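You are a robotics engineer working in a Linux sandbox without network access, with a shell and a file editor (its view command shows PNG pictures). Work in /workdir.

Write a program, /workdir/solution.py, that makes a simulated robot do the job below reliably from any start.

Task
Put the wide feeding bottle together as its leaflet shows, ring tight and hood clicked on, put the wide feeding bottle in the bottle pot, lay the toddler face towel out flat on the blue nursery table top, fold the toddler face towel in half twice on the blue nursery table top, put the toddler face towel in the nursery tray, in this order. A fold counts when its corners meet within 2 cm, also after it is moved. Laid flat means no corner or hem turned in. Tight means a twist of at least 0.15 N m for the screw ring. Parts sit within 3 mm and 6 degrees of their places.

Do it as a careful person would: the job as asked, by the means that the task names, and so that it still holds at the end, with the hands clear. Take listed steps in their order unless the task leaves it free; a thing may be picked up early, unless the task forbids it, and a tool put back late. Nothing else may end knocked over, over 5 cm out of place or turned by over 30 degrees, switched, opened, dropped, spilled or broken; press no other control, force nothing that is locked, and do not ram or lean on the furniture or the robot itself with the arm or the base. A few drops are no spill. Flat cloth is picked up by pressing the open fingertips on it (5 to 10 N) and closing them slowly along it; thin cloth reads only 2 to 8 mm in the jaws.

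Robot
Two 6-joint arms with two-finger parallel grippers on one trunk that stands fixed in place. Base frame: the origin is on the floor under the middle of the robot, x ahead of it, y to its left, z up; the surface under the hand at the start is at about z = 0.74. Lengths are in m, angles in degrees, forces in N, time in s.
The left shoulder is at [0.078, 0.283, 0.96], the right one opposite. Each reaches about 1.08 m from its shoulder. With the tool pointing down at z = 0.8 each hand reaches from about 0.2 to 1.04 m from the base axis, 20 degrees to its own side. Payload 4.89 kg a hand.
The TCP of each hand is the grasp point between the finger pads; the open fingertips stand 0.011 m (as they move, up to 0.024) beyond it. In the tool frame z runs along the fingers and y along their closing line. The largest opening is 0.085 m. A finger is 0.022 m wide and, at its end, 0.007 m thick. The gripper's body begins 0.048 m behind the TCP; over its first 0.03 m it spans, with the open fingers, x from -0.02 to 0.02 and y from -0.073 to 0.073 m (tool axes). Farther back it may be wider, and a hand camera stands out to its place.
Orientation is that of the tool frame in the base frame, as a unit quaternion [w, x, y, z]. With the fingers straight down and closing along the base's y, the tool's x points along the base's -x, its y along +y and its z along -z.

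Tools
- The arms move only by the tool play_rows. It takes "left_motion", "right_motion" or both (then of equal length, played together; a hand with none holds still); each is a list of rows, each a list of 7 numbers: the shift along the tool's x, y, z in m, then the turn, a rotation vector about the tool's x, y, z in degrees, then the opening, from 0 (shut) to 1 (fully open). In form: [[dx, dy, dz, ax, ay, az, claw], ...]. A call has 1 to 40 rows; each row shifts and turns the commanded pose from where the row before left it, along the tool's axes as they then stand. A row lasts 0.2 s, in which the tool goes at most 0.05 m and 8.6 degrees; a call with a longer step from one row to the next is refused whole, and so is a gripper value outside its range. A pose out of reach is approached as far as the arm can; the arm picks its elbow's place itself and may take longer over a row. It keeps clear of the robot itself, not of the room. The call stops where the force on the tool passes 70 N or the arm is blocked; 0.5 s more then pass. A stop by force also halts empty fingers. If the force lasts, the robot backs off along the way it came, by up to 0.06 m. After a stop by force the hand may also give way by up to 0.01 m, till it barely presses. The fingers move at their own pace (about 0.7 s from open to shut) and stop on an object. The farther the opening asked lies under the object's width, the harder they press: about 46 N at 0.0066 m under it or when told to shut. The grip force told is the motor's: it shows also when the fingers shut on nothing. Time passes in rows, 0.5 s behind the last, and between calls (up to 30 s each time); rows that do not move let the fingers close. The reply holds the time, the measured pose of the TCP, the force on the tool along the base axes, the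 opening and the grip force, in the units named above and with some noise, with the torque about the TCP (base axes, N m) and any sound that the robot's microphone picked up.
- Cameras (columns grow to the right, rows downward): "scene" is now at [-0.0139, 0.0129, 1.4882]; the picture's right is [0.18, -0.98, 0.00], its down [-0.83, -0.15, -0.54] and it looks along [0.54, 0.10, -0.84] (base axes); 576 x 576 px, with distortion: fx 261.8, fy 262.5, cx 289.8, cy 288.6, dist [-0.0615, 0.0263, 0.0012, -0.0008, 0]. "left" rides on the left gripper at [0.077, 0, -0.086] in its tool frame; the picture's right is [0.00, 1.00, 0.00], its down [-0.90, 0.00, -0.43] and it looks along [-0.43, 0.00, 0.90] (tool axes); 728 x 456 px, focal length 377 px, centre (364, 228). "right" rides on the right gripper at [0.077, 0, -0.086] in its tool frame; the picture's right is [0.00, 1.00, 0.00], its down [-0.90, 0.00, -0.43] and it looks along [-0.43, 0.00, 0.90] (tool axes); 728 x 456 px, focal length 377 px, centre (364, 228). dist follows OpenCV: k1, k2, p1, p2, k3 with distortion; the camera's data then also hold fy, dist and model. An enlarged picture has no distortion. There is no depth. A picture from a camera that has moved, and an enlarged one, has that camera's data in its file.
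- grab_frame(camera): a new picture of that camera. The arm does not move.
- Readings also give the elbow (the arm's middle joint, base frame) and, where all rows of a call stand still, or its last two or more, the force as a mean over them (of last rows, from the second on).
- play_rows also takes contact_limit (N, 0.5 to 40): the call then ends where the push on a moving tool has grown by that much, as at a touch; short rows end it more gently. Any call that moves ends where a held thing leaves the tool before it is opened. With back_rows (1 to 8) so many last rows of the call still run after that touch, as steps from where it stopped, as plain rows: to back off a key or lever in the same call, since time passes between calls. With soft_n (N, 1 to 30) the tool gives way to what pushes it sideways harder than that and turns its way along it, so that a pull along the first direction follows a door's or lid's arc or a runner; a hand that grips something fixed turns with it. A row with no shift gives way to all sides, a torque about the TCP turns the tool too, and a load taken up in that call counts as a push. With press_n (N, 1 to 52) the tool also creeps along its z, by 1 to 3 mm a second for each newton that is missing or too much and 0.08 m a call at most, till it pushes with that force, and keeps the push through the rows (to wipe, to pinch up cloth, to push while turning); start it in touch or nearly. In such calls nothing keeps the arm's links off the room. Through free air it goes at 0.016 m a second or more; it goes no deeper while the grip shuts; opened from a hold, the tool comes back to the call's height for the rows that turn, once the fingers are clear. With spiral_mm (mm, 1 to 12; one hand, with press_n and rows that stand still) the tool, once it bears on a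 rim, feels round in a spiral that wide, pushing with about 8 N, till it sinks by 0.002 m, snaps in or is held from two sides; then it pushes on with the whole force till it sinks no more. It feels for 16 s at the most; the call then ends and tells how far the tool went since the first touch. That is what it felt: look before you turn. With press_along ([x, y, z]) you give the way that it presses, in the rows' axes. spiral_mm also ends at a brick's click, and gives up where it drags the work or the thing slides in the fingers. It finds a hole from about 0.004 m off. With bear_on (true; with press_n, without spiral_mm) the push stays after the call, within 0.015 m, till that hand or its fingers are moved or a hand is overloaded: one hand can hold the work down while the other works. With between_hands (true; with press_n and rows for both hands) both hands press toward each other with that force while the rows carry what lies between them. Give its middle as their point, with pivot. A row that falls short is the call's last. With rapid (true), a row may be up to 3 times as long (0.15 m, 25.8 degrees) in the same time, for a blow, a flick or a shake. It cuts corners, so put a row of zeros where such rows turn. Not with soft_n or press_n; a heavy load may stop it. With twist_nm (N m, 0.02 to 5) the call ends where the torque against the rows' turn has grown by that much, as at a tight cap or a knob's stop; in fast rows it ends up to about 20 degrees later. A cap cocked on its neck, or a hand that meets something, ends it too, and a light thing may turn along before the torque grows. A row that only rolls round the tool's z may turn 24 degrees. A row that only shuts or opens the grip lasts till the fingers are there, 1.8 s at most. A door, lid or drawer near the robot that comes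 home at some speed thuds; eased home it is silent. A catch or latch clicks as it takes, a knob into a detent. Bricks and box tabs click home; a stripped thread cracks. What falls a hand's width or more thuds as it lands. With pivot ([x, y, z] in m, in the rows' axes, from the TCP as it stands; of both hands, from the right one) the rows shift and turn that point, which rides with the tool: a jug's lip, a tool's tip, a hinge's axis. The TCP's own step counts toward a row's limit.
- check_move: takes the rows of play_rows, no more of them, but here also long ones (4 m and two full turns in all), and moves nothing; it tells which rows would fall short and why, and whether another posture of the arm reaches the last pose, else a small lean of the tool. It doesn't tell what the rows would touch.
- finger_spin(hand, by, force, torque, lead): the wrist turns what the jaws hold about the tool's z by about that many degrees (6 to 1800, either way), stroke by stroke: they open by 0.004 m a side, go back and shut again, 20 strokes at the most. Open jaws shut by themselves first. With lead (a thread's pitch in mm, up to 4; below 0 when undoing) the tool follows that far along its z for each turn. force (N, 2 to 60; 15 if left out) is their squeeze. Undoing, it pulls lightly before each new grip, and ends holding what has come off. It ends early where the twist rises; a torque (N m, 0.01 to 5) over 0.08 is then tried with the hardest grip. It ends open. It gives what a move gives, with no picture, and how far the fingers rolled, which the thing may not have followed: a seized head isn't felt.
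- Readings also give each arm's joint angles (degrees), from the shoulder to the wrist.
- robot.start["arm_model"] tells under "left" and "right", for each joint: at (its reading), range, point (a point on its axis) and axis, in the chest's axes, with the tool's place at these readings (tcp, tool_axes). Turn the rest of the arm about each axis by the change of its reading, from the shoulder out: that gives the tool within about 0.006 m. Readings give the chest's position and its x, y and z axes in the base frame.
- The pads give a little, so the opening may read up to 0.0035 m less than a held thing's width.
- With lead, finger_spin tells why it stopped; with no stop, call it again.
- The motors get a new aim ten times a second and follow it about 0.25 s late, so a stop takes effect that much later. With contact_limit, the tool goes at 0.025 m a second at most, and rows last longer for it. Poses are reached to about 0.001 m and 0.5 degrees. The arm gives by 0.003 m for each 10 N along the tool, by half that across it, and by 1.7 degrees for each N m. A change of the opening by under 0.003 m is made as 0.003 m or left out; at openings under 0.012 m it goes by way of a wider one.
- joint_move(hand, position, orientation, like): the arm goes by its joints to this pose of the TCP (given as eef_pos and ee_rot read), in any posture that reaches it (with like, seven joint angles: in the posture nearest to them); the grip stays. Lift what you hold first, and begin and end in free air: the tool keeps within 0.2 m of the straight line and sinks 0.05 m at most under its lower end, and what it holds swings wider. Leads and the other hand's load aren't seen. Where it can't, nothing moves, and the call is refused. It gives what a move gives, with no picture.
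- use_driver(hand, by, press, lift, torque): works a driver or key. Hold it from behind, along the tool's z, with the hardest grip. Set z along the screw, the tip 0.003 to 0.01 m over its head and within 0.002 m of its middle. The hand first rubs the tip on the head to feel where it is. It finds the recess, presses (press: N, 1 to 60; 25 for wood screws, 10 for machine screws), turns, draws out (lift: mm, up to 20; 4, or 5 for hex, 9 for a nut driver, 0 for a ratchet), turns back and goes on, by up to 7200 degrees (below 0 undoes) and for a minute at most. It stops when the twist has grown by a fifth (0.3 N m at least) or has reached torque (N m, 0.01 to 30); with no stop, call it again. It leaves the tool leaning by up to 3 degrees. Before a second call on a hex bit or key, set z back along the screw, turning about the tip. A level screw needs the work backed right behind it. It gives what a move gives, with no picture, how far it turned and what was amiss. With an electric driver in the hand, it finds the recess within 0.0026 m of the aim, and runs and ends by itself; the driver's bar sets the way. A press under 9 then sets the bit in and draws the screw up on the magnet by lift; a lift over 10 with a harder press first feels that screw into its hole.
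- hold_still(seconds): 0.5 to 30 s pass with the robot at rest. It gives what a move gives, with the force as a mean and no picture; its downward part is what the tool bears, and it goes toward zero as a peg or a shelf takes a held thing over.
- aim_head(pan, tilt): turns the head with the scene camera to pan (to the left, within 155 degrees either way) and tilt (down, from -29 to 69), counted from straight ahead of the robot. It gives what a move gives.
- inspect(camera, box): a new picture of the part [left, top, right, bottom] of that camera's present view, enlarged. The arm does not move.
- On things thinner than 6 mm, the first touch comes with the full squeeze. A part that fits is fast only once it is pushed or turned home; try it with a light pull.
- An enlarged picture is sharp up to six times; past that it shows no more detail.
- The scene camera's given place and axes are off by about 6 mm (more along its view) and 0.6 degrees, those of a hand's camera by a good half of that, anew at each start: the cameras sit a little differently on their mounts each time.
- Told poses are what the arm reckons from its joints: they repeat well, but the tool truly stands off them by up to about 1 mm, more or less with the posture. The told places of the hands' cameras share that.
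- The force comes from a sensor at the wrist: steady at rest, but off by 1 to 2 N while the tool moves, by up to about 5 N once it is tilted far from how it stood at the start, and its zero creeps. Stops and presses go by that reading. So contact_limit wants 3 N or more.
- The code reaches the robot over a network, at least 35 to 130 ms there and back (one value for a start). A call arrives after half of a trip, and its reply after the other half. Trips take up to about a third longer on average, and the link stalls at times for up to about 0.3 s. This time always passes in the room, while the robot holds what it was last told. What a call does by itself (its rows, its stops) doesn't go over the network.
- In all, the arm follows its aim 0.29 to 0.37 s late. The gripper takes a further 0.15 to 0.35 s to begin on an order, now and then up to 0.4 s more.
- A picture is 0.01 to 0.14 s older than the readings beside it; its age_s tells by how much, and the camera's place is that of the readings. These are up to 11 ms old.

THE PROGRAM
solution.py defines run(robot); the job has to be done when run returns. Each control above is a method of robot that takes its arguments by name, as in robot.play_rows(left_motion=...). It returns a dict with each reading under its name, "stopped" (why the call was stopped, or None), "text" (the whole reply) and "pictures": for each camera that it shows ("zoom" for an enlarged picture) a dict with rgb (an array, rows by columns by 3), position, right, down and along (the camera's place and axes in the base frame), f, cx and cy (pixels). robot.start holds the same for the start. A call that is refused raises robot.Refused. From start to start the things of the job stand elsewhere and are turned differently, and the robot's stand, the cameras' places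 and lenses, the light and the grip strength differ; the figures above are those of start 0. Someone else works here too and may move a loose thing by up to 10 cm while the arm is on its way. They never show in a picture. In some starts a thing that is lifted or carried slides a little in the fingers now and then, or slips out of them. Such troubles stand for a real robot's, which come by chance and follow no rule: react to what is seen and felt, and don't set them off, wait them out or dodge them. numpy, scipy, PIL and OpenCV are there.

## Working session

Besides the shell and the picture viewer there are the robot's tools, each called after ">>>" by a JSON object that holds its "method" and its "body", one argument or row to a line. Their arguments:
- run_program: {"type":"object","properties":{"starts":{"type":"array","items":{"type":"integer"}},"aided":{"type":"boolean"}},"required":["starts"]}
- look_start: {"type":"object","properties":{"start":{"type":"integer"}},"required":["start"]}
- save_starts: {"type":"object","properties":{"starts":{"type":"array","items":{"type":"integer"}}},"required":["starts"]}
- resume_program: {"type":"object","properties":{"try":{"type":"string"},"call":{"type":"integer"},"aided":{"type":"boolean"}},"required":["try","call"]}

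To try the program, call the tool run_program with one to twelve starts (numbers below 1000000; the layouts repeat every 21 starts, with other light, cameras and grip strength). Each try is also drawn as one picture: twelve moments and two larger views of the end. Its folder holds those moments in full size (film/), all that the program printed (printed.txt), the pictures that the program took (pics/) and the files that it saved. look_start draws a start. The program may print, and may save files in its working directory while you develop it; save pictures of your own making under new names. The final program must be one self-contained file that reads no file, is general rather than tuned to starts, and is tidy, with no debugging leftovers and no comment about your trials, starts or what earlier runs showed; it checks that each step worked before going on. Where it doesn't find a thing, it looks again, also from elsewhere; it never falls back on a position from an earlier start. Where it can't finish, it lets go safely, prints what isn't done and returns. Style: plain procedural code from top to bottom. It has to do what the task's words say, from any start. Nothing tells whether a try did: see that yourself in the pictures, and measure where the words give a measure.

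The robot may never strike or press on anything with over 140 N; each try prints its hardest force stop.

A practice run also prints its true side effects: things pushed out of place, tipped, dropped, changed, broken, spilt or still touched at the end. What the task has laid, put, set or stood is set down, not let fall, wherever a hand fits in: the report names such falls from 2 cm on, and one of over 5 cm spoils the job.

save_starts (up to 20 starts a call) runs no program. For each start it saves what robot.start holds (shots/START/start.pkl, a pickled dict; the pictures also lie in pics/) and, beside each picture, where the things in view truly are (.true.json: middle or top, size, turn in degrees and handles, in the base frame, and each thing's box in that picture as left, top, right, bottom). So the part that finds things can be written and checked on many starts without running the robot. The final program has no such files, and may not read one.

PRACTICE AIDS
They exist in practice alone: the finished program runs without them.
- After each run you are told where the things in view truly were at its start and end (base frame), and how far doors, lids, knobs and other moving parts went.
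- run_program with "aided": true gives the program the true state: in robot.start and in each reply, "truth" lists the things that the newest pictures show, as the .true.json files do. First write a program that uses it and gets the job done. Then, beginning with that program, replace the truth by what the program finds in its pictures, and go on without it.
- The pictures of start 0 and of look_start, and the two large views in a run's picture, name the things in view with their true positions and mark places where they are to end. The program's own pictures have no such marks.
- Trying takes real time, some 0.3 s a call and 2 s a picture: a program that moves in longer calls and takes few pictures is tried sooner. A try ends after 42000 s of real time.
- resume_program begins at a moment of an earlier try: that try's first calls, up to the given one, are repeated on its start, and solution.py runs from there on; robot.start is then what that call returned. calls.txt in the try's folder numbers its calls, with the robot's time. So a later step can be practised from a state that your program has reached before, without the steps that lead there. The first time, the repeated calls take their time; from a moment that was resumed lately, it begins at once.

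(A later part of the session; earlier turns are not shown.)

```bash
cd /workdir; cat dev/s1_head.py dev/s2_vision.py dev/s3_move.py
```

```text
"""Assembles the feeding bottle and stands it in its pot, then spreads the towel, folds it twice and trays it."""
from itertools import product

import cv2
import numpy as np
from scipy.ndimage import gaussian_filter1d, minimum_filter1d
from scipy.spatial.transform import Rotation

TABLE = 0.74
TABLE_DEPTH = 0.73
TABLE_THICK = 0.036
HANDS = ('left', 'right')
SIDE = {'left': 1, 'right': -1}
SHOULDER = {'left': np.array([0.02, 0.29]), 'right': np.array([0.02, -0.29])}
ARM_BASE = {'left': np.array([0.06, 0.42]), 'right': np.array([0.06, -0.42])}
FULLY_OPEN = 0.085
FINGERS_DOWN = np.diag([-1.0, 1.0, -1.0])
TRAVEL = 0.925
AHEAD = np.array([0.65, 0.0])

# Hues as (log red/green, log blue/green), counted from the hue of the table top.
HUES = {'table': (0, 0), 'white': (0.21, -0.17), 'beige': (0.27, -0.32), 'yellow': (0.40, -0.78),
        'green': (-0.38, -0.50), 'blue': (-0.33, 0.31), 'pink': (0.75, 0.10), 'purple': (0.42, 0.42)}
# How much each hue speaks for a thing.
LOOKS = {'bottle': {'beige': 1, 'white': 0.7}, 'sleeve': {'green': 1}, 'vent': {'blue': 1}, 'teat': {'yellow': 1},
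         'ring': {'pink': 1}, 'hood': {'white': 1}, 'pot': {'purple': 1}, 'tray': {'white': 1, 'beige': 1},
         'basket': {'green': 1, 'yellow': 1}, 'leaflet': {'white': 1, 'beige': 1, 'green': 1, 'pink': 1}}
# Round things by their profile of (height, radius); oblong things by half length, half width and height.
ROUND = {
    'bottle': [(0, 0.028), (0.011, 0.028), (0.078, 0.025), (0.105, 0.018)],
    'sleeve': [(0, 0.0285), (0.032, 0.029)],
    'vent': [(0, 0.0135), (0.013, 0.018), (0.016, 0.018), (0.021, 0.009)],
    'teat': [(0, 0.016), (0.003, 0.017), (0.036, 0.005), (0.040, 0.003)],
    'ring': [(0, 0.0245), (0.010, 0.025), (0.022, 0.0225)],
    'hood': [(0, 0.024), (0.022, 0.025), (0.052, 0.0125)],
    'pot': [(0, 0.036), (0.060, 0.040)],
}
OBLONG = {'leaflet': (0.0, 0.210, 0.265), 'tray': (0.110, 0.105, 0.035), 'basket': (0.125, 0.110, 0.045)}
LEAFLET_LEAN = 0.5

# For each part, in the leaflet's order: the height of the grasp point over its foot, the gap to come with, the gap
# that centres it, what the jaws read when they hold it, and the height of its foot on the standing bottle.
PARTS = {
    'bottle': {'hold': 0.110, 'wide': 0.074, 'snug': 0.033, 'reads': (0.031, 0.041)},
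    'sleeve': {'hold': 0.024, 'wide': 0.078, 'snug': 0.054, 'reads': (0.015, 0.046), 'seat': 0.011},
    'vent': {'hold': 0.032, 'wide': 0.056, 'snug': 0.033, 'reads': (0.031, 0.039), 'seat': 0.0925},
    'teat': {'hold': 0.034, 'wide': 0.050, 'snug': 0.020, 'reads': (0.008, 0.026), 'seat': 0.110},
    'ring': {'hold': 0.022, 'wide': 0.070, 'snug': 0.046, 'reads': (0.044, 0.053), 'seat': 0.100},
    'hood': {'hold': 0.034, 'wide': 0.070, 'snug': 0.046, 'reads': (0.044, 0.053), 'seat': 0.107},
}
SLIDE = 0.03            # how far a part may have slid down in the jaws
PITCH = 0.003
THREAD = 750            # how far the ring turns from the start of its thread until it is tight

TOWEL = (0.265, 0.332)
CLOTH = TABLE + 0.003   # the top of one layer
HANG = 1.17             # the height at which two hands hold the towel clear of the table
HIGH = 1.43             # the height at which one hand holds it while the other takes its lowest tip
HANDS_APART = 0.142
PINCH_GAP = 0.065
INSET = 0.018           # how far from the side hem a corner is pinched
FLAP = 0.045            # how much of the hem is gathered in the jaws
LANDS = 0.03            # how far beyond the hand that hem comes to lie when it is let go
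PUSHED_OUT = 0.026      # how far the second fold pushes its inner layer out beyond the outer one
TO_CREASE = {'left': 0.1325, 'right': 0.1295}   # from the near hem to the far side of the first fold, while it is held
MEET = 0.02             # how close the corners of a fold have to lie
LIMITS = MEET + np.array([-0.001, -0.001, -0.001, 0, 0, 0.002, 0.005, 0.03])    # what passes, attempt by attempt
PATIENCE = 3000         # the time after which the towel is not spread again

READING = {}    # the newest readings
AIM = {}        # for each hand, what it was last told: x, y, z, yaw, tilt, lean and the gap of the jaws
PLACE = {}      # for each thing that stands on the table: x, y and yaw
SCENE = {}      # the head camera's last picture and its offset, and the extent of the table top
HELD = {}       # for each hand that holds a part: its name and the height of the grasp point over its foot
MOUNTED = []    # the parts that are on the bottle


class GiveUp(Exception):
    """A step could not be done."""


# ---------------------------------------------------------------- pictures

def unit(vector):
    return np.asarray(vector, float) / max(np.linalg.norm(vector), 1e-9)


def heading(degrees):
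    angle = np.radians(degrees)
    return np.stack([np.cos(angle), np.sin(angle)], -1)


def turned(points, degrees):
    cos, sin = heading(degrees)
    return np.asarray(points) @ np.array([[cos, sin], [-sin, cos]])


def grid(centre, half, cell):
    steps = np.arange(-half, half + cell / 2, cell)
    return np.stack(np.meshgrid(centre[0] + steps, centre[1] + steps, indexing='ij'), -1)


def pixels(picture, xy, z):
    """Where the points xy at the height z lie in the picture."""
    xy = np.asarray(xy, float)
    ray = np.concatenate([xy, np.broadcast_to(z, xy.shape[:-1] + (1,))], -1) - picture['position']
    depth = np.maximum(ray @ picture['along'], 1e-3)
    x, y = ray @ picture['right'] / depth, ray @ picture['down'] / depth
    if 'dist' in picture:
        k1, k2, p1, p2 = picture['dist'][:4]
        r = x * x + y * y
        gain = 1 + k1 * r + k2 * r * r
        x, y = x * gain + 2 * p1 * x * y + p2 * (r + 2 * x * x), y * gain + p1 * (r + 2 * y * y) + 2 * p2 * x * y
    return np.stack([picture['cx'] + picture['f'] * x, picture['cy'] + picture.get('fy', picture['f']) * y], -1)


def smoothed(picture):
    return cv2.GaussianBlur(picture['rgb'].astype(np.float32), (0, 0), 0.8)


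def towel_coloured(rgb):
    red, green, blue = np.moveaxis(rgb, -1, 0)
    mask = (red - blue > 0.3 * (red + blue) + 3) & (red > 0.95 * green) & (green > 0.55 * red)
    return cv2.morphologyEx(mask.astype(np.uint8), cv2.MORPH_OPEN, np.ones((3, 3), np.uint8))


def plan_view(picture, centre, half, cell, z=TABLE):
    """The picture laid out on a level plane (rows along x, columns along y), each cell named by its hue."""
    at = pixels(picture, grid(centre, half, cell), z).astype(np.float32)
    rgb = cv2.remap(smoothed(picture), at[..., 0], at[..., 1], cv2.INTER_LINEAR)
    logs = np.log(rgb + 2)
    hue = logs[..., ::2] - logs[..., 1:2]
    green = rgb[..., 1]
    seen = green > 0
    if not seen.any():
        raise GiveUp('a camera shows nothing of the table')
    blueness = hue[..., 1] - hue[..., 0]
    lit = seen & (green >= 0.5 * np.percentile(green[seen], 70))
    table = lit & (np.abs(blueness - np.percentile(blueness[lit], 88, method='nearest')) < 0.13)
    hue -= np.median(hue[table], 0)
    light = logs[..., 1] - np.median(logs[table, 1])
    label = np.argmin([np.square(hue - np.float32(own)).sum(-1) for own in HUES.values()], 0)
    label[~seen | (np.isin(label, (1, 2)) & (light < -0.65))] = -1
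    return {'label': label, 'light': light, 'cloth': towel_coloured(rgb), 'corner': np.asarray(centre[:2]) - half,
            'cell': cell, 'eye': picture['position']}


def mask_of(view, weights):
    return np.float32([weights.get(hue, 0) for hue in HUES] + [0])[view['label']]


def sample(view, image, xy):
    """The values of an image that has the cells of the view, at the points xy."""
    cells = np.round((np.asarray(xy) - view['corner']) / view['cell']).astype(int)
    return image[np.clip(cells[..., 0], 0, image.shape[0] - 1), np.clip(cells[..., 1], 0, image.shape[1] - 1)]


def outline_model(name):
    """Outward normals round a thing and, for each, the points (x, y, height) that may make its outline there."""
    if name in ROUND:
        normals = heading(np.arange(0, 360, 12))
        return normals, np.array([[[*normal * radius, height] for height, radius in ROUND[name]]
                                  for normal in normals])
    length, width, height = OBLONG[name]
    if name == 'leaflet':
        edge = [((-1, 0), [(0, y, 0)]) for y in np.linspace(-0.95, 0.95, 16) * width]
        edge += [((0, side), [(LEAFLET_LEAN * z, side * width, z)]) for side in (-1, 1)
                 for z in (0.01, 0.02, 0.03, 0.04, 0.05)]
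    else:
        rim = [((side, 0), (side * length, part * width)) for side in (-1, 1) for part in np.linspace(-0.8, 0.8, 7)]
        rim += [((0, side), (part * length, side * width)) for side in (-1, 1) for part in np.linspace(-0.8, 0.8, 7)]
        edge = [(normal, [(*xy, height), (*(np.array(xy) - 0.005 * np.array(normal)), 0)]) for normal, xy in rim]
    return np.array([normal for normal, _ in edge], float), np.array([points for _, points in edge])


def outline_fit(view, name, spots, yaws=(0,), lift=0.0, blur=0.002):
    """The spot and yaw at which the thing's outline best parts its own hues from the rest, and how well (0 to 1)."""
    own = cv2.GaussianBlur(mask_of(view, LOOKS[name]), (0, 0), 0.7 * blur / view['cell'])
    normals, points = outline_model(name)
    eye = view['eye']
    stretch = ((eye[2] - TABLE) / (eye[2] - TABLE - lift - points[..., 2]))[..., None]
    best = (-1.0, spots[0], 0)
    for yaw in yaws:
        out = turned(normals, yaw)
        shadow = eye[:2] + (spots[:, None, None] + turned(points[..., :2], yaw) - eye[:2]) * stretch
        outermost = np.argmax((shadow * out[:, None]).sum(-1), -1)
        edge = np.take_along_axis(shadow, outermost[..., None, None], 2)[:, :, 0]
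        score = (sample(view, own, edge - blur * out) - sample(view, own, edge + blur * out)).mean(1)
        score += 0.25 * (sample(view, own, edge - 2.5 * blur * out) - sample(view, own, edge + 2.5 * blur * out)).mean(1)
        if score.max() / 1.1 > best[0]:
            best = (score.max() / 1.1, spots[score.argmax()], yaw)
    return best


def find_in(view, name, spots, yaws=(0,), lift=0.0, step=0.004, blur=0.002):
    """Looks for a thing at the given spots, which lie a step apart; gives how well it fits, its place and its yaw."""
    if len(spots) == 0:
        return 0.0, np.zeros(2), 0
    _, xy, yaw = outline_fit(view, name, spots, yaws, lift, max(step, blur))
    yaws = yaw + np.arange(-6, 7, 1.5) if len(yaws) > 1 else yaws
    return outline_fit(view, name, grid(xy, 1.5 * step, step / 6).reshape(-1, 2), yaws, lift, blur)


def gap_to(name, xy):
    """How far the points xy lie outside the footprint of a thing; behind the leaflet's foot counts as inside."""
    offset = turned(np.asarray(xy) - PLACE[name][:2], -PLACE[name][2])
    if name in ROUND:
        return np.linalg.norm(offset, axis=-1) - max(radius for _, radius in ROUND[name])
    beyond = np.abs(offset) - OBLONG[name][:2]
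    if name == 'leaflet':
        beyond[..., 0] = -offset[..., 0]
    return np.linalg.norm(np.maximum(beyond, 0), axis=-1) + np.minimum(beyond.max(-1), 0)


def height_of(name):
    name = 'bottle' if name == 'pot' and 'bottle' in MOUNTED else name
    return max(height for height, _ in ROUND[name]) if name in ROUND else OBLONG[name][2]


def inside_table(xy):
    """How far the points xy lie inside the front and back edges of the table top."""
    depth = (np.asarray(xy) - SCENE['edge'][:2]) @ heading(SCENE['edge'][2])
    return np.minimum(depth, TABLE_DEPTH - depth)


def trace_table(view):
    """Finds the table's front edge from the line where its front face parts from what lies before it."""
    top = cv2.blur(mask_of(view, {'table': 1}), (3, 3))
    starts = np.stack(np.broadcast_arrays(np.arange(0.1, 0.6, 0.002), 0.0), -1)[:, None]
    best = (0.25, None)
    for yaw in np.arange(-15, 16):
        line = starts + np.linspace(-0.3, 0.3, 40)[:, None] * heading(yaw + 90)
        score = np.mean([sample(view, top, line + (step, 0)) - sample(view, top, line - (step, 0))
                         for step in (0.003, 0.008, 0.02)], (0, 2))
        if score.max() > best[0]:
            best = (score.max(), np.r_[starts[score.argmax(), 0], yaw])
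    if best[1] is None:
        raise GiveUp('the table top is not in view')
    SCENE['edge'] = best[1]
    SCENE['edge'][0] += (best[1][0] - view['eye'][0]) * TABLE_THICK / (view['eye'][2] - TABLE)


def find_anywhere(view, name):
    """Looks for a thing wherever it could stand: near its hues, on the table and not inside a larger thing."""
    half = view['cell'] * (len(view['label']) - 1) / 2
    step = 0.005 if name in ROUND else 0.012
    spots = grid(view['corner'] + half, half, step).reshape(-1, 2)
    size = round((0.07 if name in ROUND else 0.3) / view['cell'])
    for weights, least in ((LOOKS[name], 0.02 if name in ROUND else 0.15), ({'table': 1}, 0.1)):
        spots = spots[sample(view, cv2.blur(mask_of(view, weights), (size, size)), spots) > least]
    spots = spots[inside_table(spots) > 0.012]
    for other in [*OBLONG, 'bottle'][:4 if name == 'hood' else 3]:
        if other != name and other in PLACE:
            spots = spots[gap_to(other, spots) > 0.012]
    if name in ROUND:
        return find_in(view, name, spots, step=step, blur=1.5 * view['cell'])
    yaws = np.arange(-24, 25, 6) if name == 'leaflet' else np.arange(-90, 90, 9)
    return find_in(view, name, spots, yaws, step=step, blur=0.004)


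def find_near(view, name, xy, within=0.012, lift=0.0):
    return find_in(view, name, grid(xy, within, 0.003).reshape(-1, 2), lift=lift, step=0.003, blur=0.0015)[:2]


# ---------------------------------------------------------------- moving

def tool_axes(pose):
    return Rotation.from_euler('ZYX', pose[3:6], degrees=True).as_matrix() @ FINGERS_DOWN


def tcp(hand):
    return np.array(READING[hand + '_eef_pos'], float)


def jaws(hand):
    return READING[hand + '_opening']


def measured_pose(hand, like):
    """The pose that the hand reads, with the whole turns of the yaw and the gap taken from a like pose."""
    axes = Rotation.from_quat(np.roll(READING[hand + '_ee_rot'], -1)).as_matrix()
    yaw, tilt, lean = Rotation.from_matrix(axes @ FINGERS_DOWN).as_euler('ZYX', degrees=True)
    return np.array([*tcp(hand), like[3] + (yaw - like[3] + 180) % 360 - 180, tilt, lean, like[6]])


def reach(hand, xy):
    return np.linalg.norm(np.asarray(xy)[..., :2] - ARM_BASE[hand], axis=-1)


def to(xy=None, z=None, yaw=None, gap=None, tilt=0.0, lean=0.0, step=0.048, turn=8.2):
    """The end of one leg of a hand's way; what is left out stays as it is. Step and turn are the most for a row."""
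    x, y, tilt, lean = (None,) * 4 if xy is None else (xy[0], xy[1], tilt, lean)
    return {'pose': np.array([x, y, z, yaw, tilt, lean, gap], float), 'step': step, 'turn': turn}


def ways_for(legs):
    """The poses, row by row, of the hands that the legs name; within a leg the hands keep time with each other."""
    ways = {hand: [AIM[hand]] for hand in HANDS if any(hand in leg for leg in legs)}
    for leg in legs:
        changes, count = {}, 1
        for hand, way in ways.items():
            end = leg.get(hand, to())
            change = changes[hand] = np.nan_to_num(end['pose'] - way[-1])
            count = max(count, np.linalg.norm(change[:3]) / end['step'], np.abs(change[3:6]).sum() / end['turn'])
        count = int(np.ceil(count - 1e-6))
        for hand, way in ways.items():
            start = way[-1]
            way += [start + changes[hand] * np.r_[[row / count] * 6, 1] for row in range(1, count + 1)]
    return ways


def row_between(before, after):
    axes = tool_axes(before)
    shift = axes.T @ (after[:3] - before[:3])
    turn = Rotation.from_matrix(axes.T @ tool_axes(after)).as_rotvec(degrees=True)
    if abs(turn[2]) > 8.5 and np.linalg.norm(shift) < 3e-4:
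        shift[:2] = turn[:2] = 0
    return np.round([*shift, *turn, np.clip(after[6] / FULLY_OPEN, 0, 1)], 7).tolist()


def keep_track(hand, way, stopped, press):
    """Works out where the commanded pose stands after a call, since the next rows count from there."""
    way = np.array(way)
    if stopped:
        fine = np.stack([np.interp(np.arange(0, len(way) - 0.99, 0.02), range(len(way)), part) for part in way.T], 1)
        misses = np.linalg.norm(fine[:, :3] - tcp(hand), axis=1)
        misses += np.abs((fine[:, 3] - measured_pose(hand, way[0])[3] + 180) % 360 - 180) * 0.001
        AIM[hand] = fine[misses.argmin()]
        AIM[hand][6] = way[max(1, int(np.ceil(misses.argmin() * 0.02)))][6]
    else:
        AIM[hand] = way[-1]
    now = measured_pose(hand, AIM[hand])
    astray = np.linalg.norm(now[:3] - AIM[hand][:3]) > 0.0025 or np.abs(now[3:6] - AIM[hand][3:6]).max() > 1.2
    moved = np.ptp(way[:, :3], axis=0).max() > 0
    if press:
        AIM[hand][2] = now[2] - 0.00044 * press
    elif stopped and ('measured' in stopped or astray):
        AIM[hand] = now
    elif moved and astray and np.linalg.norm(READING[hand + '_contact_force']) < 4:
        AIM[hand] = now


def play(robot, legs, **options):
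    """Plays legs, each a dict of ends by hand. Gives the reason if the robot stopped early."""
    ways = ways_for(legs)
    for first in range(0, len(next(iter(ways.values()))) - 1, 40):
        pieces = {hand: way[first:first + 41] for hand, way in ways.items()}
        rows = {hand + '_motion': [row_between(*pair) for pair in zip(piece, piece[1:])]
                for hand, piece in pieces.items()}
        READING.update(robot.play_rows(**rows, **options))
        if READING['stopped']:
            break
    for hand, piece in pieces.items():
        keep_track(hand, piece, READING['stopped'], options.get('press_n'))
    return READING['stopped']


def go(robot, hand, *ends, **options):
    return play(robot, [{hand: end} for end in ends], **options)


def line_up(robot, hand, xy, z=None):
    """Takes out what the hand's reading is still off from a place."""
    for _ in range(2):
        off = np.r_[xy, tcp(hand)[2] if z is None else z] - tcp(hand)
        if np.linalg.norm(off) > 0.0008:
            go(robot, hand, to(AIM[hand][:2] + off[:2], AIM[hand][2] + off[2]), to())


def rest_of(hand):
    return to((0.45, 0.52 * SIDE[hand]), 1.06, 0, step=0.1, turn=18)


def park(robot, hands=HANDS):
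    """Takes empty hands up and aside, out of the other's way and of the head camera's view."""
    hands = [hand for hand in hands if np.linalg.norm(AIM[hand][:3] - rest_of(hand)['pose'][:3]) > 0.02]
    low = {hand: to(z=TRAVEL) for hand in hands if AIM[hand][2] < TRAVEL - 0.005}
    if low:
        play(robot, [low])
    if hands:
        play(robot, [{hand: rest_of(hand) for hand in hands}], rapid=True)


def travel(robot, hand, xy, yaw, gap=None, z=TRAVEL):
    """Brings a hand over a place, high enough to clear everything on the table."""
    park(robot, [other for other in HANDS if other != hand])
    rise = [to(z=z)] if AIM[hand][2] < z - 0.005 else []
    if hand in HELD:
        return go(robot, hand, *rise, to(xy, z, yaw), to())
    return go(robot, hand, *rise, to(), to(xy, z, yaw, gap, step=0.09, turn=20), to(), rapid=True)


# ---------------------------------------------------------------- looking

def camera_shift(picture, hand):
    """How far a hand's camera sits off its given place, in the tool's axes, by where it shows the open finger pads."""
    edges = [((0.008, 0, 0.0105), (-0.008, 0, 0.0105), (0, -1, 0)), ((-0.011, 0, 0.005), (-0.011, 0, -0.018), (0, -1, 0)),
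             ((0.011, 0.002, 0.009), (0.011, 0.006, 0.009), (0, 0, 1)), ((0.011, 0.007, 0.007), (0.011, 0.007, 0.002), (0, 1, 0))]
    rims = np.array([[np.linspace(first, last, 8) + (0, jaws(hand) / 2, 0) + way * np.array(out)
                      for first, last, out in edges] for way in (0.0007, -0.0007)]).reshape(2, -1, 3)
    axes = tool_axes(AIM[hand])
    rims = tcp(hand) + np.concatenate([rims, rims * (1, -1, 1)], 1) @ axes.T
    light = cv2.GaussianBlur(np.log(picture['rgb'].max(2) + np.float32(8)), (0, 0), 1.0)
    best = np.zeros(3)
    for step, count in ((0.001, 10), (0.00025, 5)):
        shifts = best + step * (np.indices((2 * count + 1,) * 3).reshape(3, -1).T - count)
        points = rims - (shifts @ axes.T)[:, None, None]
        at = np.round(pixels(picture, points[..., :2], points[..., 2:])).astype(int)
        outside, inside = np.moveaxis(light[at[..., 1].clip(0, len(light) - 1), at[..., 0]], 1, 0)
        best = shifts[np.minimum(outside - inside, 0.6).sum(1).argmax()]
    return best


def hand_picture(robot, hand):
    picture = robot.grab_frame(camera=hand)['pictures'][hand]
    return dict(picture, position=picture['position'] + tool_axes(AIM[hand]) @ SCENE[hand])


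def hand_view(robot, hand, centre=None, half=0.22, z=TABLE):
    return plan_view(hand_picture(robot, hand), tcp(hand)[:2] if centre is None else centre, half, 0.001, z)


def corrected(picture):
    return dict(picture, position=picture['position'] + np.r_[SCENE['offset'], 0])


def enlarged(robot, centre, half):
    """The head camera's enlarged picture of a square on the table."""
    picture = corrected(SCENE['picture'])
    at = pixels(picture, grid(centre, half, 2 * half).reshape(-1, 2), TABLE)
    side = min(np.ptp(at, axis=0).max(), len(picture['rgb']) - 2)
    low = np.clip((at.min(0) + at.max(0) - side) / 2, 0, len(picture['rgb']) - 1 - side)
    box = [int(value) for value in (*low, *(low + side))]
    return corrected(robot.inspect(camera='scene', box=box)['pictures']['zoom'])


def loose_things():
    return [name for name in ROUND if name not in MOUNTED and name not in [held[0] for held in HELD.values()]]


def survey(robot):
    """Finds the table and the things on it with the head camera, and gives its view."""
    park(robot)
    SCENE['picture'] = robot.grab_frame(camera='scene')['pictures']['scene']
    view = plan_view(corrected(SCENE['picture']), AHEAD, 0.8, 0.002)
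    if 'edge' not in SCENE:
        trace_table(view)
    for name in OBLONG:
        if name not in PLACE or outline_fit(view, name, PLACE[name][None, :2], PLACE[name][2:], blur=0.006)[0] < 0.3:
            fit, xy, yaw = find_anywhere(view, name)
            if fit > 0.35:
                PLACE[name] = np.r_[xy, yaw]
    between = [PLACE[name][:2] for name in ('tray', 'basket') if name in PLACE]
    middle = SCENE['middle'] = np.mean(between, 0) - (0.04, 0) if len(between) == 2 else AHEAD
    close = view if 'bottle' in MOUNTED else plan_view(enlarged(robot, middle - (0, 0.04), 0.36), middle, 0.5, 0.0015)
    for name in loose_things():
        fit, xy, _ = find_anywhere(close, name)
        if fit < 0.5 and close is not view:
            fit, xy, _ = max((fit, xy, 0), find_anywhere(view, name), key=lambda found: found[0])
        if fit > 0.4:
            PLACE[name] = np.r_[xy, 0]
    return view


def glance(robot, hand, wanted):
    """Brings the places of the loose things that a hand's camera sees up to date; tells if the wanted one is there."""
    view = hand_view(robot, hand)
    seen = {}
    for name in loose_things():
        least = 0.35 if name == 'pot' and 'bottle' in MOUNTED else 0.55
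        fit, xy = find_near(view, name, PLACE[name][:2], 0.033) if name in PLACE else (0, None)
        if fit < least:
            fit, xy, _ = find_anywhere(view, name)
            fit -= 0.1
        if fit >= least:
            seen[name] = xy
    shifts = [xy - PLACE[name][:2] for name, xy in seen.items() if name in PLACE]
    shifts = [shift for shift in shifts if np.linalg.norm(shift) < 0.04]
    if shifts and not SCENE['offset'].any():
        SCENE['offset'] = np.median(shifts, 0) + 1e-9
        for place in [SCENE['edge'], SCENE['middle'], *PLACE.values()]:
            place[:2] += SCENE['offset']
    PLACE.update({name: np.r_[xy, 0] for name, xy in seen.items()})
    return wanted in seen


def search(robot, name):
    """Looks for a thing with the head camera, and then from above with each hand."""
    PLACE.pop(name, None)
    if not HELD:
        survey(robot)
    back = PLACE['leaflet'][0] - 0.12 if 'leaflet' in PLACE else 0.55
    for x, y in ((back, 0.0), (back - 0.22, 0.0), (back - 0.05, 0.25), (back - 0.22, 0.25), (back - 0.22, -0.28),
                 (back, -0.28)):
        if name in PLACE:
            return
        hand = min(HELD or HANDS, key=lambda one: reach(one, (x, y)))
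        if reach(hand, (x, y)) < 0.84:
            travel(robot, hand, (x, y), 0, FULLY_OPEN, 0.99)
            glance(robot, hand, name)
    if name not in PLACE:
        raise GiveUp(f'the {name} is not to be seen')
```

```bash
cd /workdir; cat dev/s5a_cloth.py dev/s5b_towel.py
```

```text
# ---------------------------------------------------------------- the towel in pictures

def across(vector):
    return np.array([-vector[1], vector[0]])


def bearing(vector):
    return np.degrees(np.arctan2(vector[1], vector[0]))


def towel_outline(view):
    """Points 2 mm apart, anticlockwise round the largest patch of the towel's colour in a view, and its area."""
    outlines = cv2.findContours(view['cloth'], cv2.RETR_EXTERNAL, cv2.CHAIN_APPROX_NONE)[0]
    points = max(outlines, key=cv2.contourArea, default=np.zeros((1, 1, 2)))[:, 0, ::-1] * view['cell'] + view['corner']
    area = cv2.contourArea(points.astype(np.float32), oriented=True)
    if abs(area) < 0.001:
        return None, 0.0
    points = gaussian_filter1d(points[::1 if area > 0 else -1], 1.2, axis=0, mode='wrap')
    along = np.cumsum(np.linalg.norm(points - np.roll(points, 1, 0), axis=1))
    marks = np.arange(0, along[-1], 0.002)
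    return np.stack([np.interp(marks, along, part, period=along[-1]) for part in points.T], 1), abs(area)


def corners_of(outline):
    """The pointed places of an outline, each with its two edges, their angle and the outline's points close by."""
    ahead, behind = np.roll(outline, -10, 0) - outline, np.roll(outline, 10, 0) - outline
    angles = np.degrees(np.arctan2(*ahead.T) - np.arctan2(*behind.T)) % 360
    corners = []
    for at in np.flatnonzero((angles < 140) & (angles == minimum_filter1d(angles, 19, mode='wrap'))):
        sides = [outline[(at + way * np.arange(2, 16)) % len(outline)] for way in (1, -1)]
        edges = np.array([unit(side[-4:].mean(0) - side[:4].mean(0)) for side in sides])
        corners.append({'tip': outline[at], 'edges': edges, 'rim': np.concatenate([[outline[at]], *sides]),
                        'angle': np.degrees(np.arccos(np.clip(edges[0] @ edges[1], -1, 1)))})
    return corners


def corner_near(outline, place, within):
    corners = [] if outline is None else corners_of(outline)
    corners = [corner for corner in corners if np.linalg.norm(corner['tip'] - place) < within]
    return min(corners, key=lambda corner: np.linalg.norm(corner['tip'] - place), default=None)


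def look_at_towel(robot, z=CLOTH):
    """The towel's outline and area as the head camera sees them with the hands aside."""
    outline = towel_outline(survey(robot))[0]
    if outline is None:
        raise GiveUp('the towel is not to be seen')
    middle = (outline.min(0) + outline.max(0)) / 2
    half = np.ptp(outline, axis=0).max() / 2 + 0.06
    outline, area = towel_outline(plan_view(enlarged(robot, middle, half), middle, half + 0.06, 0.001, z))
    if outline is None:
        raise GiveUp('the towel is not to be seen')
    return outline, area


def top_layer(view, seeds):
    """The view with only the topmost layer as its cloth: what lies even with the seeds, up to the nearest edges."""
    light = cv2.GaussianBlur(view['light'], (0, 0), 0.8)
    even = view['cloth'] * (np.hypot(*np.gradient(light)) < 0.035)
    patches = cv2.connectedComponents(cv2.erode(even, None), connectivity=4)[1]
    top = np.bincount(sample(view, patches, seeds).ravel(), minlength=2)[1:].argmax() + 1
    return dict(view, cloth=cv2.dilate((patches == top).astype(np.uint8), None, iterations=3))


def corner_below(robot, hand, expected, seeds=None):
    """The corner that a hand's camera sees at about the expected place, or None; with seeds, one of their layer."""
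    view = hand_view(robot, hand, expected, 0.14, CLOTH)
    return corner_near(towel_outline(view if seeds is None else top_layer(view, seeds))[0], expected, 0.04)


def long_hems(outline, within):
    """The pairs of square corners, left and right, that a straight hem joins which has the towel's length to within
    that much; the nearest first."""
    corners = [corner for corner in corners_of(outline) if abs(corner['angle'] - 90) < 22]
    hems = []
    for left, right in product(corners, corners):
        hem = right['tip'] - left['tip']
        straight = min((left['edges'] @ unit(hem)).max(), (right['edges'] @ -unit(hem)).max()) > 0.92
        if straight and unit(hem)[1] < -0.75 and abs(np.linalg.norm(hem) - TOWEL[1]) < within:
            hems.append((left, right))
    return sorted(hems, key=lambda pair: pair[0]['tip'][0] + pair[1]['tip'][0])


def outermost(corner, way):
    """The tip of the oblong, with a side along that way, that takes in all the layers at a corner."""
    axes = np.array([way, across(way)])
    axes *= -np.sign(axes @ corner['edges'].sum(0))[:, None]
    return (corner['rim'] @ axes.T).max(0) @ axes


def box_of(outline):
    """The four corners of the smallest oblong round an outline: near left, near right, far left, far right."""
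    points = cv2.boxPoints(cv2.minAreaRect(outline.astype(np.float32))).astype(float)
    left, right = np.split(points[np.argsort(-points[:, 1])], 2)
    return np.stack([left[np.argsort(left[:, 0])], right[np.argsort(right[:, 0])]], 1).reshape(4, 2)


def lowest_tip(pictures, spots):
    """The place at which to pinch the lowest tip of the towel that hangs over the given spots, by what shows as cloth
    in all the pictures. None if nothing does."""
    masks = [np.pad(towel_coloured(smoothed(picture))[1:-1, 1:-1], 1) for picture in pictures]

    def cloth_at(z):
        inside = spots
        for picture, mask in zip(pictures, masks):
            column, row = np.clip(pixels(picture, inside, z), 0, np.array(mask.shape[::-1]) - 1).round().astype(int).T
            inside = inside[mask[row, column] > 0]
        return inside

    for z in np.arange(HIGH - 0.46, HIGH - 0.06, 0.003):
        tip = cloth_at(z)
        if len(tip) > 2:
            over = cloth_at(z + 0.018)
            over = over[np.linalg.norm(over - tip[len(tip) // 2], axis=1) < 0.04]
            if len(over) > 4:
                return np.r_[over.mean(0), z + 0.018]
    return None


# ---------------------------------------------------------------- pinching cloth

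def spot_grip(spot, yaw):
    """A pinch that closes on a spot from both sides."""
    return {'start': spot, 'end': spot, 'yaw': yaw, 'lean': 0.0, 'gap': PINCH_GAP}


def edge_grip(point, inward, yaw, lean=0.0, flap=FLAP, gap=PINCH_GAP):
    """A pinch of an edge at a point: one finger pins the cloth a flap's length in, and the other, which the lean
    brings lower, sweeps up to it."""
    return {'start': point + inward * (flap - gap / 2), 'end': point + inward * (flap - 0.003), 'yaw': yaw, 'gap': gap,
            'lean': lean * np.sign(inward @ heading(yaw + 90))}


def corner_grip(corner, toward):
    """A pinch of a corner, on the hem that leads toward a point."""
    which = np.argmax(corner['edges'] @ (toward - corner['tip']))
    hem = corner['edges'][which]
    inset = INSET + max(0.0, FLAP * (corner['edges'][1 - which] @ hem))
    return edge_grip(corner['tip'] + inset * hem, across(hem) * (1 - 2 * which), bearing(hem))


def can_grip(hand, grip):
    """Tells if a hand can make a pinch, and sets its yaw to one that the wrist can take."""
    grip['yaw'] = (grip['yaw'] + 90 * SIDE[hand] + 180) % 360 - 180 - 90 * SIDE[hand]
    if grip['yaw'] * SIDE[hand] > 60 or abs(grip['yaw'] - bearing(grip['start'] - SHOULDER[hand])) > 168:
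        grip.update(yaw=grip['yaw'] - 180 * np.sign(grip['yaw']), lean=-grip['lean'])
    return (0.3 < reach(hand, grip['start']) < 0.88 and inside_table(grip['start']) > 0.008
            and room_at(grip['start'], TABLE + 0.028, grip['yaw'], grip['gap']) > 0.001)


def hem_grips(tips, inward):
    """Pinches, by hand, at both ends of the hem between a left and a right corner, and whether both can be made."""
    hem = unit(tips[1] - tips[0])
    grips = {hand: edge_grip(tip + INSET * SIDE[hand] * hem, inward, bearing(SIDE[hand] * hem))
             for hand, tip in zip(HANDS, tips)}
    return grips, all([can_grip(hand, grip) for hand, grip in grips.items()])


def can_fold(tips):
    """Tells if the towel lies flat between four corners, where the hands can get at all of them."""
    near, far = tips.reshape(2, 2, 2)
    way = unit((near - far).sum(0))
    return (np.linalg.norm(near - far, axis=1).min() > TOWEL[0] - 0.024
            and hem_grips(far, way)[1] and hem_grips(near - 0.03 * way, -way)[1])


def has_cloth(hand):
    return 0.0008 < jaws(hand) < 0.035 and AIM[hand][6] < 0.001


def holders():
    return [hand for hand in HANDS if has_cloth(hand)]


def hover(robot, grips, z=0.82):
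    """Brings the open hands over their pinches, from the sides where there are two."""
    park(robot, [hand for hand in HANDS if hand not in grips and not has_cloth(hand)])
    side = 0.04 * (len(grips) - 1)
    play(robot, [{hand: to(z=max(AIM[hand][2], TRAVEL)) for hand in grips},
                 {hand: to(grip['start'] + (0, side * SIDE[hand]), 0.94, grip['yaw'], grip['gap'], step=0.09, turn=20)
                  for hand, grip in grips.items()}, {hand: to() for hand in grips}], rapid=True)
    play(robot, [{hand: to(grip['start'], TRAVEL) for hand, grip in grips.items()}, {hand: to(z=z) for hand in grips},
                 {hand: to() for hand in grips}])


def pinch(robot, grips, low):
    """Presses the open fingertips on the cloth, from a height just over it, closes them and lifts a little.
    Tells if all the hands then hold cloth."""
    if play(robot, [{hand: to(grip['start'], yaw=grip['yaw'], lean=grip['lean']) for hand, grip in grips.items()},
                    {hand: to(z=low, step=0.012) for hand in grips}]):
        return False
    for _ in range(3):
        play(robot, [{hand: to() for hand in grips}] * 6, press_n=7)
        if all(READING[hand + '_contact_force'][2] > 4 for hand in grips):
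            break
    closing = [{hand: to(grip['start'] + (grip['end'] - grip['start']) * part, gap=grip['gap'] * (1 - part),
                         lean=grip['lean']) for hand, grip in grips.items()} for part in (*np.linspace(0, 1, 9), 1)]
    play(robot, closing, press_n=7)
    play(robot, [{hand: to(z=tcp(hand)[2] + 0.012, step=0.008) for hand in grips}, {hand: to() for hand in grips}])
    return all(map(has_cloth, grips))


def let_go(robot, hands, gap=PINCH_GAP):
    """Opens the hands, draws them back along their fingers and lifts them."""
    outs = {hand: AIM[hand][:3] - 0.045 * tool_axes(AIM[hand])[:, 2] for hand in hands}
    play(robot, [{hand: to(gap=gap) for hand in hands},
                 {hand: to(out, out[2], tilt=AIM[hand][4], lean=AIM[hand][5], step=0.015) for hand, out in outs.items()},
                 {hand: to(out, max(out[2], TRAVEL)) for hand, out in outs.items()}])


def lean_toward(hand, way, degrees):
    """The lean that tips the hand's body that far along a way, and with it the flap in its jaws; less where the arm is
    already folded close."""
    degrees = np.clip(220 * (reach(hand, AIM[hand]) - 0.25), 0, degrees)
    return -degrees * np.sign(way @ heading(AIM[hand][3] + 90))


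def pinch_corners(robot, corners, toward, seeds=None):
    """Pinches a corner with each hand that has one, after a look from close by; if one fails, they let go again."""
    grips = {hand: corner_grip(corner, toward[hand]) for hand, corner in corners.items()}
    if not all([can_grip(hand, grip) for hand, grip in grips.items()]):
        return False
    hover(robot, grips)
    seen = {hand: corner_below(robot, hand, corner['tip'], seeds) for hand, corner in corners.items()}
    if None not in seen.values():
        for hand, key in product(corners, ('start', 'end')):
            grips[hand][key] = grips[hand][key] + seen[hand]['tip'] - corners[hand]['tip']
        if pinch(robot, grips, TABLE + 0.044):
            return True
    let_go(robot, corners)
    return False


def pinch_middle(robot, outline, turn):
    """Pinches the towel well inside its outline, however it lies."""
    if any(gap_to(name, outline.mean(0)) < 0.02 for name in ('basket', 'tray') if name in PLACE):
        outline = look_at_towel(robot, TABLE + 0.035)[0]
    spots = grid(outline.mean(0), 0.1, 0.01).reshape(-1, 2)
    depths = np.array([cv2.pointPolygonTest(outline.astype(np.float32), tuple(spot), True) for spot in spots])
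    for name in PLACE:
        depths = np.minimum(depths, np.abs(gap_to(name, spots)) - (0.06 if name in ('pot', 'leaflet') else 0.02))
    spot = spots[depths.argmax()]
    hand = min(HANDS, key=lambda one: reach(one, spot))
    yaws = np.roll([0, -90, -45], turn) * SIDE[hand]
    grip = spot_grip(spot, max(yaws, key=lambda yaw: min(room_at(spot, 0.78, yaw, PINCH_GAP, ['basket']), 0.01)))
    hover(robot, {hand: grip}, 0.86)
    view = hand_view(robot, hand, spot, 0.1, TABLE + 0.02)
    if sample(view, view['cloth'], grid(spot, 0.016, 0.004)).mean() > 0.5:
        go(robot, hand, to(z=0.78, step=0.005), contact_limit=5)
        if pinch(robot, {hand: grip}, AIM[hand][2]):
            return
    let_go(robot, [hand])


# ---------------------------------------------------------------- spreading the towel

def towel_place():
    """The middle and yaw of the roomiest place for the flat towel, its long side across, and how long a run-up there
    is to its near side. At worst it reaches over the rim of the basket or the tray."""
    box = np.array([(-1, 1), (-1, -1), (1, -1), (1, 1)]) * TOWEL / 2
    sides = np.concatenate([np.linspace(box[at - 1], box[at], 6)[1:] for at in range(4)])
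    middles = grid(SCENE['middle'], 0.168, 0.008).reshape(-1, 2)
    best = (-9.0,)
    for yaw in range(-20, 21, 5):
        points, corners = middles[:, None] + turned(sides, yaw), middles[:, None] + turned(box, yaw)
        firm = [inside_table(corners).min(1) + 0.005,
                0.9 - np.maximum(reach('left', corners[:, 3]), reach('right', corners[:, 2])),
                np.minimum(reach('left', corners[:, 0]), reach('right', corners[:, 1])) - 0.29]
        firm += [gap_to(name, points[:, 14:]).min(1) - 0.025 * (name == 'leaflet') for name in PLACE]
        run_up = np.minimum((corners[:, :2, 0].min(1) - 0.28) / heading(yaw)[0], 0.1)
        if 'pot' in PLACE:
            offset = turned(PLACE['pot'][:2] - middles, -yaw)
            beyond = np.abs(offset) - box[3]
            firm += [np.linalg.norm(np.maximum(beyond, 0), axis=1) + np.minimum(beyond.max(1), 0) - 0.04,
                     gap_to('pot', corners).min(1) - 0.1]
            in_front = (offset[:, 0] < 0) & (beyond[:, 1] < 0.045)
            run_up = np.where(in_front, np.minimum(run_up, beyond[:, 0] - 0.045), run_up)
        rooms = np.minimum(firm + [gap_to(name, points).min(1) for name in PLACE], 0.06)
        score = rooms.min(0) + 0.3 * rooms.mean(0) + 3 * np.minimum(firm, 0).sum(0) + 0.25 * np.minimum(run_up, 0.07)
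        at = np.argmax(score - 0.02 * np.linalg.norm(middles - SCENE['middle'], axis=1))
        if score[at] - 2e-4 * abs(yaw) > best[0]:
            best = (score[at] - 2e-4 * abs(yaw), middles[at], yaw, run_up[at])
    return best[1:]


def hanging_line(holder):
    return np.array([0.58, 0.07 * SIDE[holder]])


def holding_high(hand):
    return to(hanging_line(hand), HIGH, -50 * SIDE[hand], tilt=-30, step=0.045)


def from_the_side(hand, xy, z, yaw, short=0.0, **rest):
    """An end for a hand that points nearly level, from its own side, and stays that far short of a place."""
    return to(xy[:2] - short * heading(-yaw * SIDE[hand]), z, -yaw * SIDE[hand], tilt=-80, **rest)


def take_lowest_tip(robot, holder, taker, missed):
    """The free hand sees how far the towel hangs down, looks at its lowest tip from three sides with the camera level
    with it, and pinches it. Tells if it has it; if not, the place is added to those missed, which it leaves out."""
    line = hanging_line(holder)

    def look(z, yaw):
        end = from_the_side(taker, line, z, yaw, 0.17, gap=FULLY_OPEN, step=0.07, turn=16)
        go(robot, taker, end, to(), rapid=True)
        return hand_picture(robot, taker)

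    tip = lowest_tip([look(1.12, 52)], line + np.outer(np.arange(-0.12, 0.12, 0.002), heading(90 - 52 * SIDE[taker])))
    level = HIGH - 0.1 if tip is None else tip[2] + 0.045
    spots = grid(line, 0.12, 0.003).reshape(-1, 2)
    for place in missed[-2:]:
        spots = spots[np.linalg.norm(spots - place, axis=1) > 0.02]
    tip = lowest_tip([look(level, yaw) for yaw in (15, 33, 52)], spots)
    if tip is None:
        return False
    z = max(tip[2], HIGH - 0.42)
    go(robot, taker, from_the_side(taker, tip, z, 52, 0.09), from_the_side(taker, tip, z, 52, step=0.025), to(),
       to(gap=0))
    if has_cloth(taker):
        return True
    missed.append(tip[:2])
    go(robot, taker, to(gap=FULLY_OPEN), from_the_side(taker, tip, z, 52, 0.12))
    return False


def change_hands(robot, holder, taker, length):
    """The two hands that hold the towel change places, the upper for the lower, and the one that was up lets go. With
    only a short length between them, it lets go when they are side by side."""
    line = hanging_line(taker)
    play(robot, [{hand: to((line[0], SIDE[hand] * np.clip(0.42 * length, 0.055, 0.11)), HIGH - length / 2, -50 * SIDE[hand],
                           tilt=-55, step=0.045) for hand in HANDS}])
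    if length > 0.22:
        play(robot, [{taker: holding_high(taker), holder: from_the_side(holder, line, HIGH - 0.9 * length, 50, 0.025)}])
    go(robot, holder, to(gap=FULLY_OPEN), from_the_side(holder, AIM[holder], AIM[holder][2], 52, 0.14, step=0.035))
    go(robot, taker, holding_high(taker))


def take_diagonal(robot):
    """Hands the towel from hand to hand by its lowest tip, till the two hold opposite corners, both freshly taken.
    Tells if they do."""
    holder, = holders()
    taker = HANDS[holder == 'left']
    go(robot, taker, to(gap=FULLY_OPEN))
    park(robot, [taker])
    go(robot, holder, to(z=max(AIM[holder][2], 1.0), step=0.035),
       to(hanging_line(holder) + (0, 0.08 * SIDE[holder]), 1.25, -50 * SIDE[holder], tilt=-15), holding_high(holder))
    missed, fresh = [], False
    for _ in range(5):
        if not has_cloth(holder):
            break
        if take_lowest_tip(robot, holder, taker, missed):
            length = np.linalg.norm(tcp(holder) - tcp(taker))
            if length > 0.32 and fresh:
                return True
            change_hands(robot, holder, taker, length)
            holder, taker, missed, fresh = taker, holder, [], True
    go(robot, taker, to(hanging_line(taker) + (-0.1, 0.25 * SIDE[taker]), 1.12, tilt=-30))
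    park(robot, [taker])
    middle = towel_place()[0]
    go(robot, holder, to(middle - 0.08, HANG), to(z=1.02, step=0.03), to(middle + 0.08, 0.8, step=0.03))
    let_go(robot, [holder])
    return False


def held_line(middle, yaw, width, z, lean=0, **pace):
    """Ends for both hands side by side about a place, no higher than the arms reach there."""
    spots = {hand: middle + SIDE[hand] * width / 2 * heading(yaw + 90) for hand in HANDS}
    z = min([z] + [0.95 + 2 * max(0.875 - reach(hand, spot), 0) for hand, spot in spots.items()])
    return {hand: to(spot, z, yaw - 90 * SIDE[hand], lean=-lean * SIDE[hand], **pace) for hand, spot in spots.items()}


def draw_taut(robot, width):
    """Hangs the towel between the hands, at first that far apart, and draws it taut. Gives how far apart they then
    are, or 0 if one has lost it."""
    middle = towel_place()[0]
    play(robot, [held_line(middle, 0, width, HANG, step=0.04), {hand: to() for hand in HANDS}])
    if len(holders()) == 2:
        play(robot, [held_line(middle, 0, 0.44, HANG, step=0.004)], contact_limit=3)
    return np.linalg.norm(tcp('left') - tcp('right')) * (len(holders()) == 2)


def draw_out(robot, width, way):
    """Draws the towel that hangs between the hands out over its place. The way has, for each leg, how far beyond the
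    place's near side the hands are, their height and their lean."""
    middle, yaw, run_up = towel_place()
    way = [(TOWEL[0] / 2, HANG, 0), (-run_up, HANG, 0), *[(-run_up, way[0][1], 0)] * 3, *way[1:]]
    play(robot, [held_line(middle + (part - TOWEL[0] / 2) * heading(yaw), yaw, width, z, lean, step=0.03)
                 for part, z, lean in way] + [{hand: to() for hand in HANDS}])
    return heading(yaw)


def take_long_hem(robot):
    """Lays the towel, held by opposite corners, down as a triangle. Its two other corners then stand out side by side,
    each a long hem away from the farther hand; the nearer hand lets go and pinches the one that lies on top."""
    taut = draw_taut(robot, np.linalg.norm(tcp('left') - tcp('right')) - 0.02)
    if not taut:
        return
    forward = draw_out(robot, taut - 0.03, [(0, TABLE + 0.25, 0), (0.06, TABLE + 0.17, 0), (0.2, TABLE + 0.08, 0)])
    middle = (tcp('left') + tcp('right'))[:2] / 2
    view = plan_view(enlarged(robot, middle - 0.13 * forward, 0.18), middle - 0.1 * forward, 0.2, 0.001, CLOTH)
    both, top = (towel_outline(layers)[0] for layers in (view, top_layer(view, grid(middle - 0.03 * forward, 0.02, 0.002))))
    corner = None if top is None else corner_near(top, top[np.argmin(top @ forward)], 0.02)
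    hand = 'left'
    if corner:
        both_tips = both[both @ forward < corner['tip'] @ forward + 0.03].mean(0)
        hand = HANDS[int((2 * corner['tip'] - middle - both_tips) @ across(forward) < 0)]
    toward = {hand: tcp(HANDS[hand == 'left'])[:2]}
    let_go(robot, [hand])
    for _ in range(2 if corner else 0):
        if pinch_corners(robot, {hand: corner}, toward, grid(corner['tip'] + 0.045 * corner['edges'].sum(0), 0.01, 0.002)):
            break


def shake(robot):
    """Flicks the towel that hangs between the hands, so that layers which cling to each other part."""
    play(robot, [{hand: to(AIM[hand][:2] - (0.1 * out, 0), AIM[hand][2] - 0.08 * out, step=0.14) for hand in HANDS}
                 for out in (1, 0) * 4 + (0,) * 3], rapid=True)


def hangs_open(robot):
    """Tells if the towel hangs between the hands as an open sheet, about as far down as its short side is long."""
    picture = corrected(robot.grab_frame(camera='scene')['pictures']['scene'])
    cloth, line = towel_coloured(smoothed(picture)), np.linspace(tcp('left'), tcp('right'), 21)[2:-2]
    at = np.array([pixels(picture, line[:, :2], line[:, 2:] - down) for down in (0.17, 0.29)]).round().astype(int)
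    within, beyond = cloth[at[..., 1].clip(0, len(cloth) - 1), at[..., 0].clip(0, len(cloth) - 1)].mean(1)
    return within > 0.85 and beyond < 0.5


def lay_flat(robot):
    """Lifts the towel by the two pinched corners, shakes it open if need be and lays it out. If it does not hang open
    from a long hem, one hand lets go."""
    between = tcp('left')[:2] - tcp('right')[:2]
    halfway = (tcp('left')[:2] - between / 2 + towel_place()[0]) / 2
    width = max(np.linalg.norm(between) - 0.015, HANDS_APART)
    play(robot, [{hand: to(z=0.96, step=0.035) for hand in HANDS},
                 held_line(halfway, bearing(-across(between)) / 2, width, 1.09, step=0.04)])
    for attempt in range(3):
        taut = draw_taut(robot, width)
        if not taut:
            return
        if (attempt or taut > TOWEL[1] - 0.06) and taut < TOWEL[1] + 0.005 and hangs_open(robot):
            landing = TOWEL[0] - LANDS
            draw_out(robot, taut - 0.005, [(0, TABLE + TOWEL[0], 0), (0.055, TABLE + TOWEL[0] - 0.055, 0),
                                           (landing - 0.025, TABLE + 0.05, 20), (landing, TABLE + 0.04, 20)])
            return let_go(robot, HANDS, 0.05)
        width = max(taut - 0.03, HANDS_APART + 0.02)
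        if attempt < 2:
            play(robot, [held_line(towel_place()[0], 0, width, HANG)])
            shake(robot)
    let_go(robot, [max(HANDS, key=jaws)])


def take_up(robot, outline, turn):
    """Takes hold of a towel that does not lie flat with one hand: by its nearest corner, or else in the middle. A fold
    that is held by both its layers does not fall open, so it turns these aside like pages till it has a single one."""
    for page in range(3 * (turn % 4 < 3)):
        corners = [corner for corner in corners_of(outline) if 50 < corner['angle'] < 130]
        if not corners:
            break
        corner = min(corners, key=lambda one: one['tip'].sum())
        hand = min(HANDS, key=lambda one: reach(one, corner['tip']))
        if not pinch_corners(robot, {hand: corner}, {hand: corner['tip'] + (0, 1)}):
            break
        if jaws(hand) < 0.0048 or page == 2:
            return
        go(robot, hand, *[to(AIM[hand][:2] + (0, aside), TABLE + over, step=0.03)
                          for aside, over in ((0.07, 0.14), (0.16, 0.15), (0.24, 0.09))])
        let_go(robot, [hand])
        outline = look_at_towel(robot)[0]
    pinch_middle(robot, outline, turn)


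def spread_towel(robot, anew):
    """Opens the towel in the air and lays it out, till it lies flat with its long side across. Where only a corner or
    a hem is amiss, it lays it once more by a hem that is in order. Gives the corners, in the order of box_of."""
    touch_ups = 0
    for turn in range(20):
        if READING['time'] > PATIENCE:
            break
        if not holders():
            outline, area = look_at_towel(robot)
            hems = long_hems(outline, 0.028)
            tips = np.array([corner['tip'] for hem in hems for corner in hem])
            if len(hems) == 2 and (turn or not anew) and can_fold(tips):
                return tips
            if area > 0.7 * np.prod(TOWEL):
                hems += long_hems(outline, 0.07)
            if hems and area > 0.45 * np.prod(TOWEL) and touch_ups < 4:
                left, right = hems[touch_ups // 2 % len(hems)]
                touch_ups += 1
                pinch_corners(robot, {'left': left, 'right': right}, {'left': right['tip'], 'right': left['tip']})
            else:
                touch_ups = 0
                take_up(robot, outline, turn)
        if len(holders()) == 1 and take_diagonal(robot):
            take_long_hem(robot)
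        if len(holders()) == 2:
            lay_flat(robot)
    raise GiveUp('the towel does not lie flat')
```

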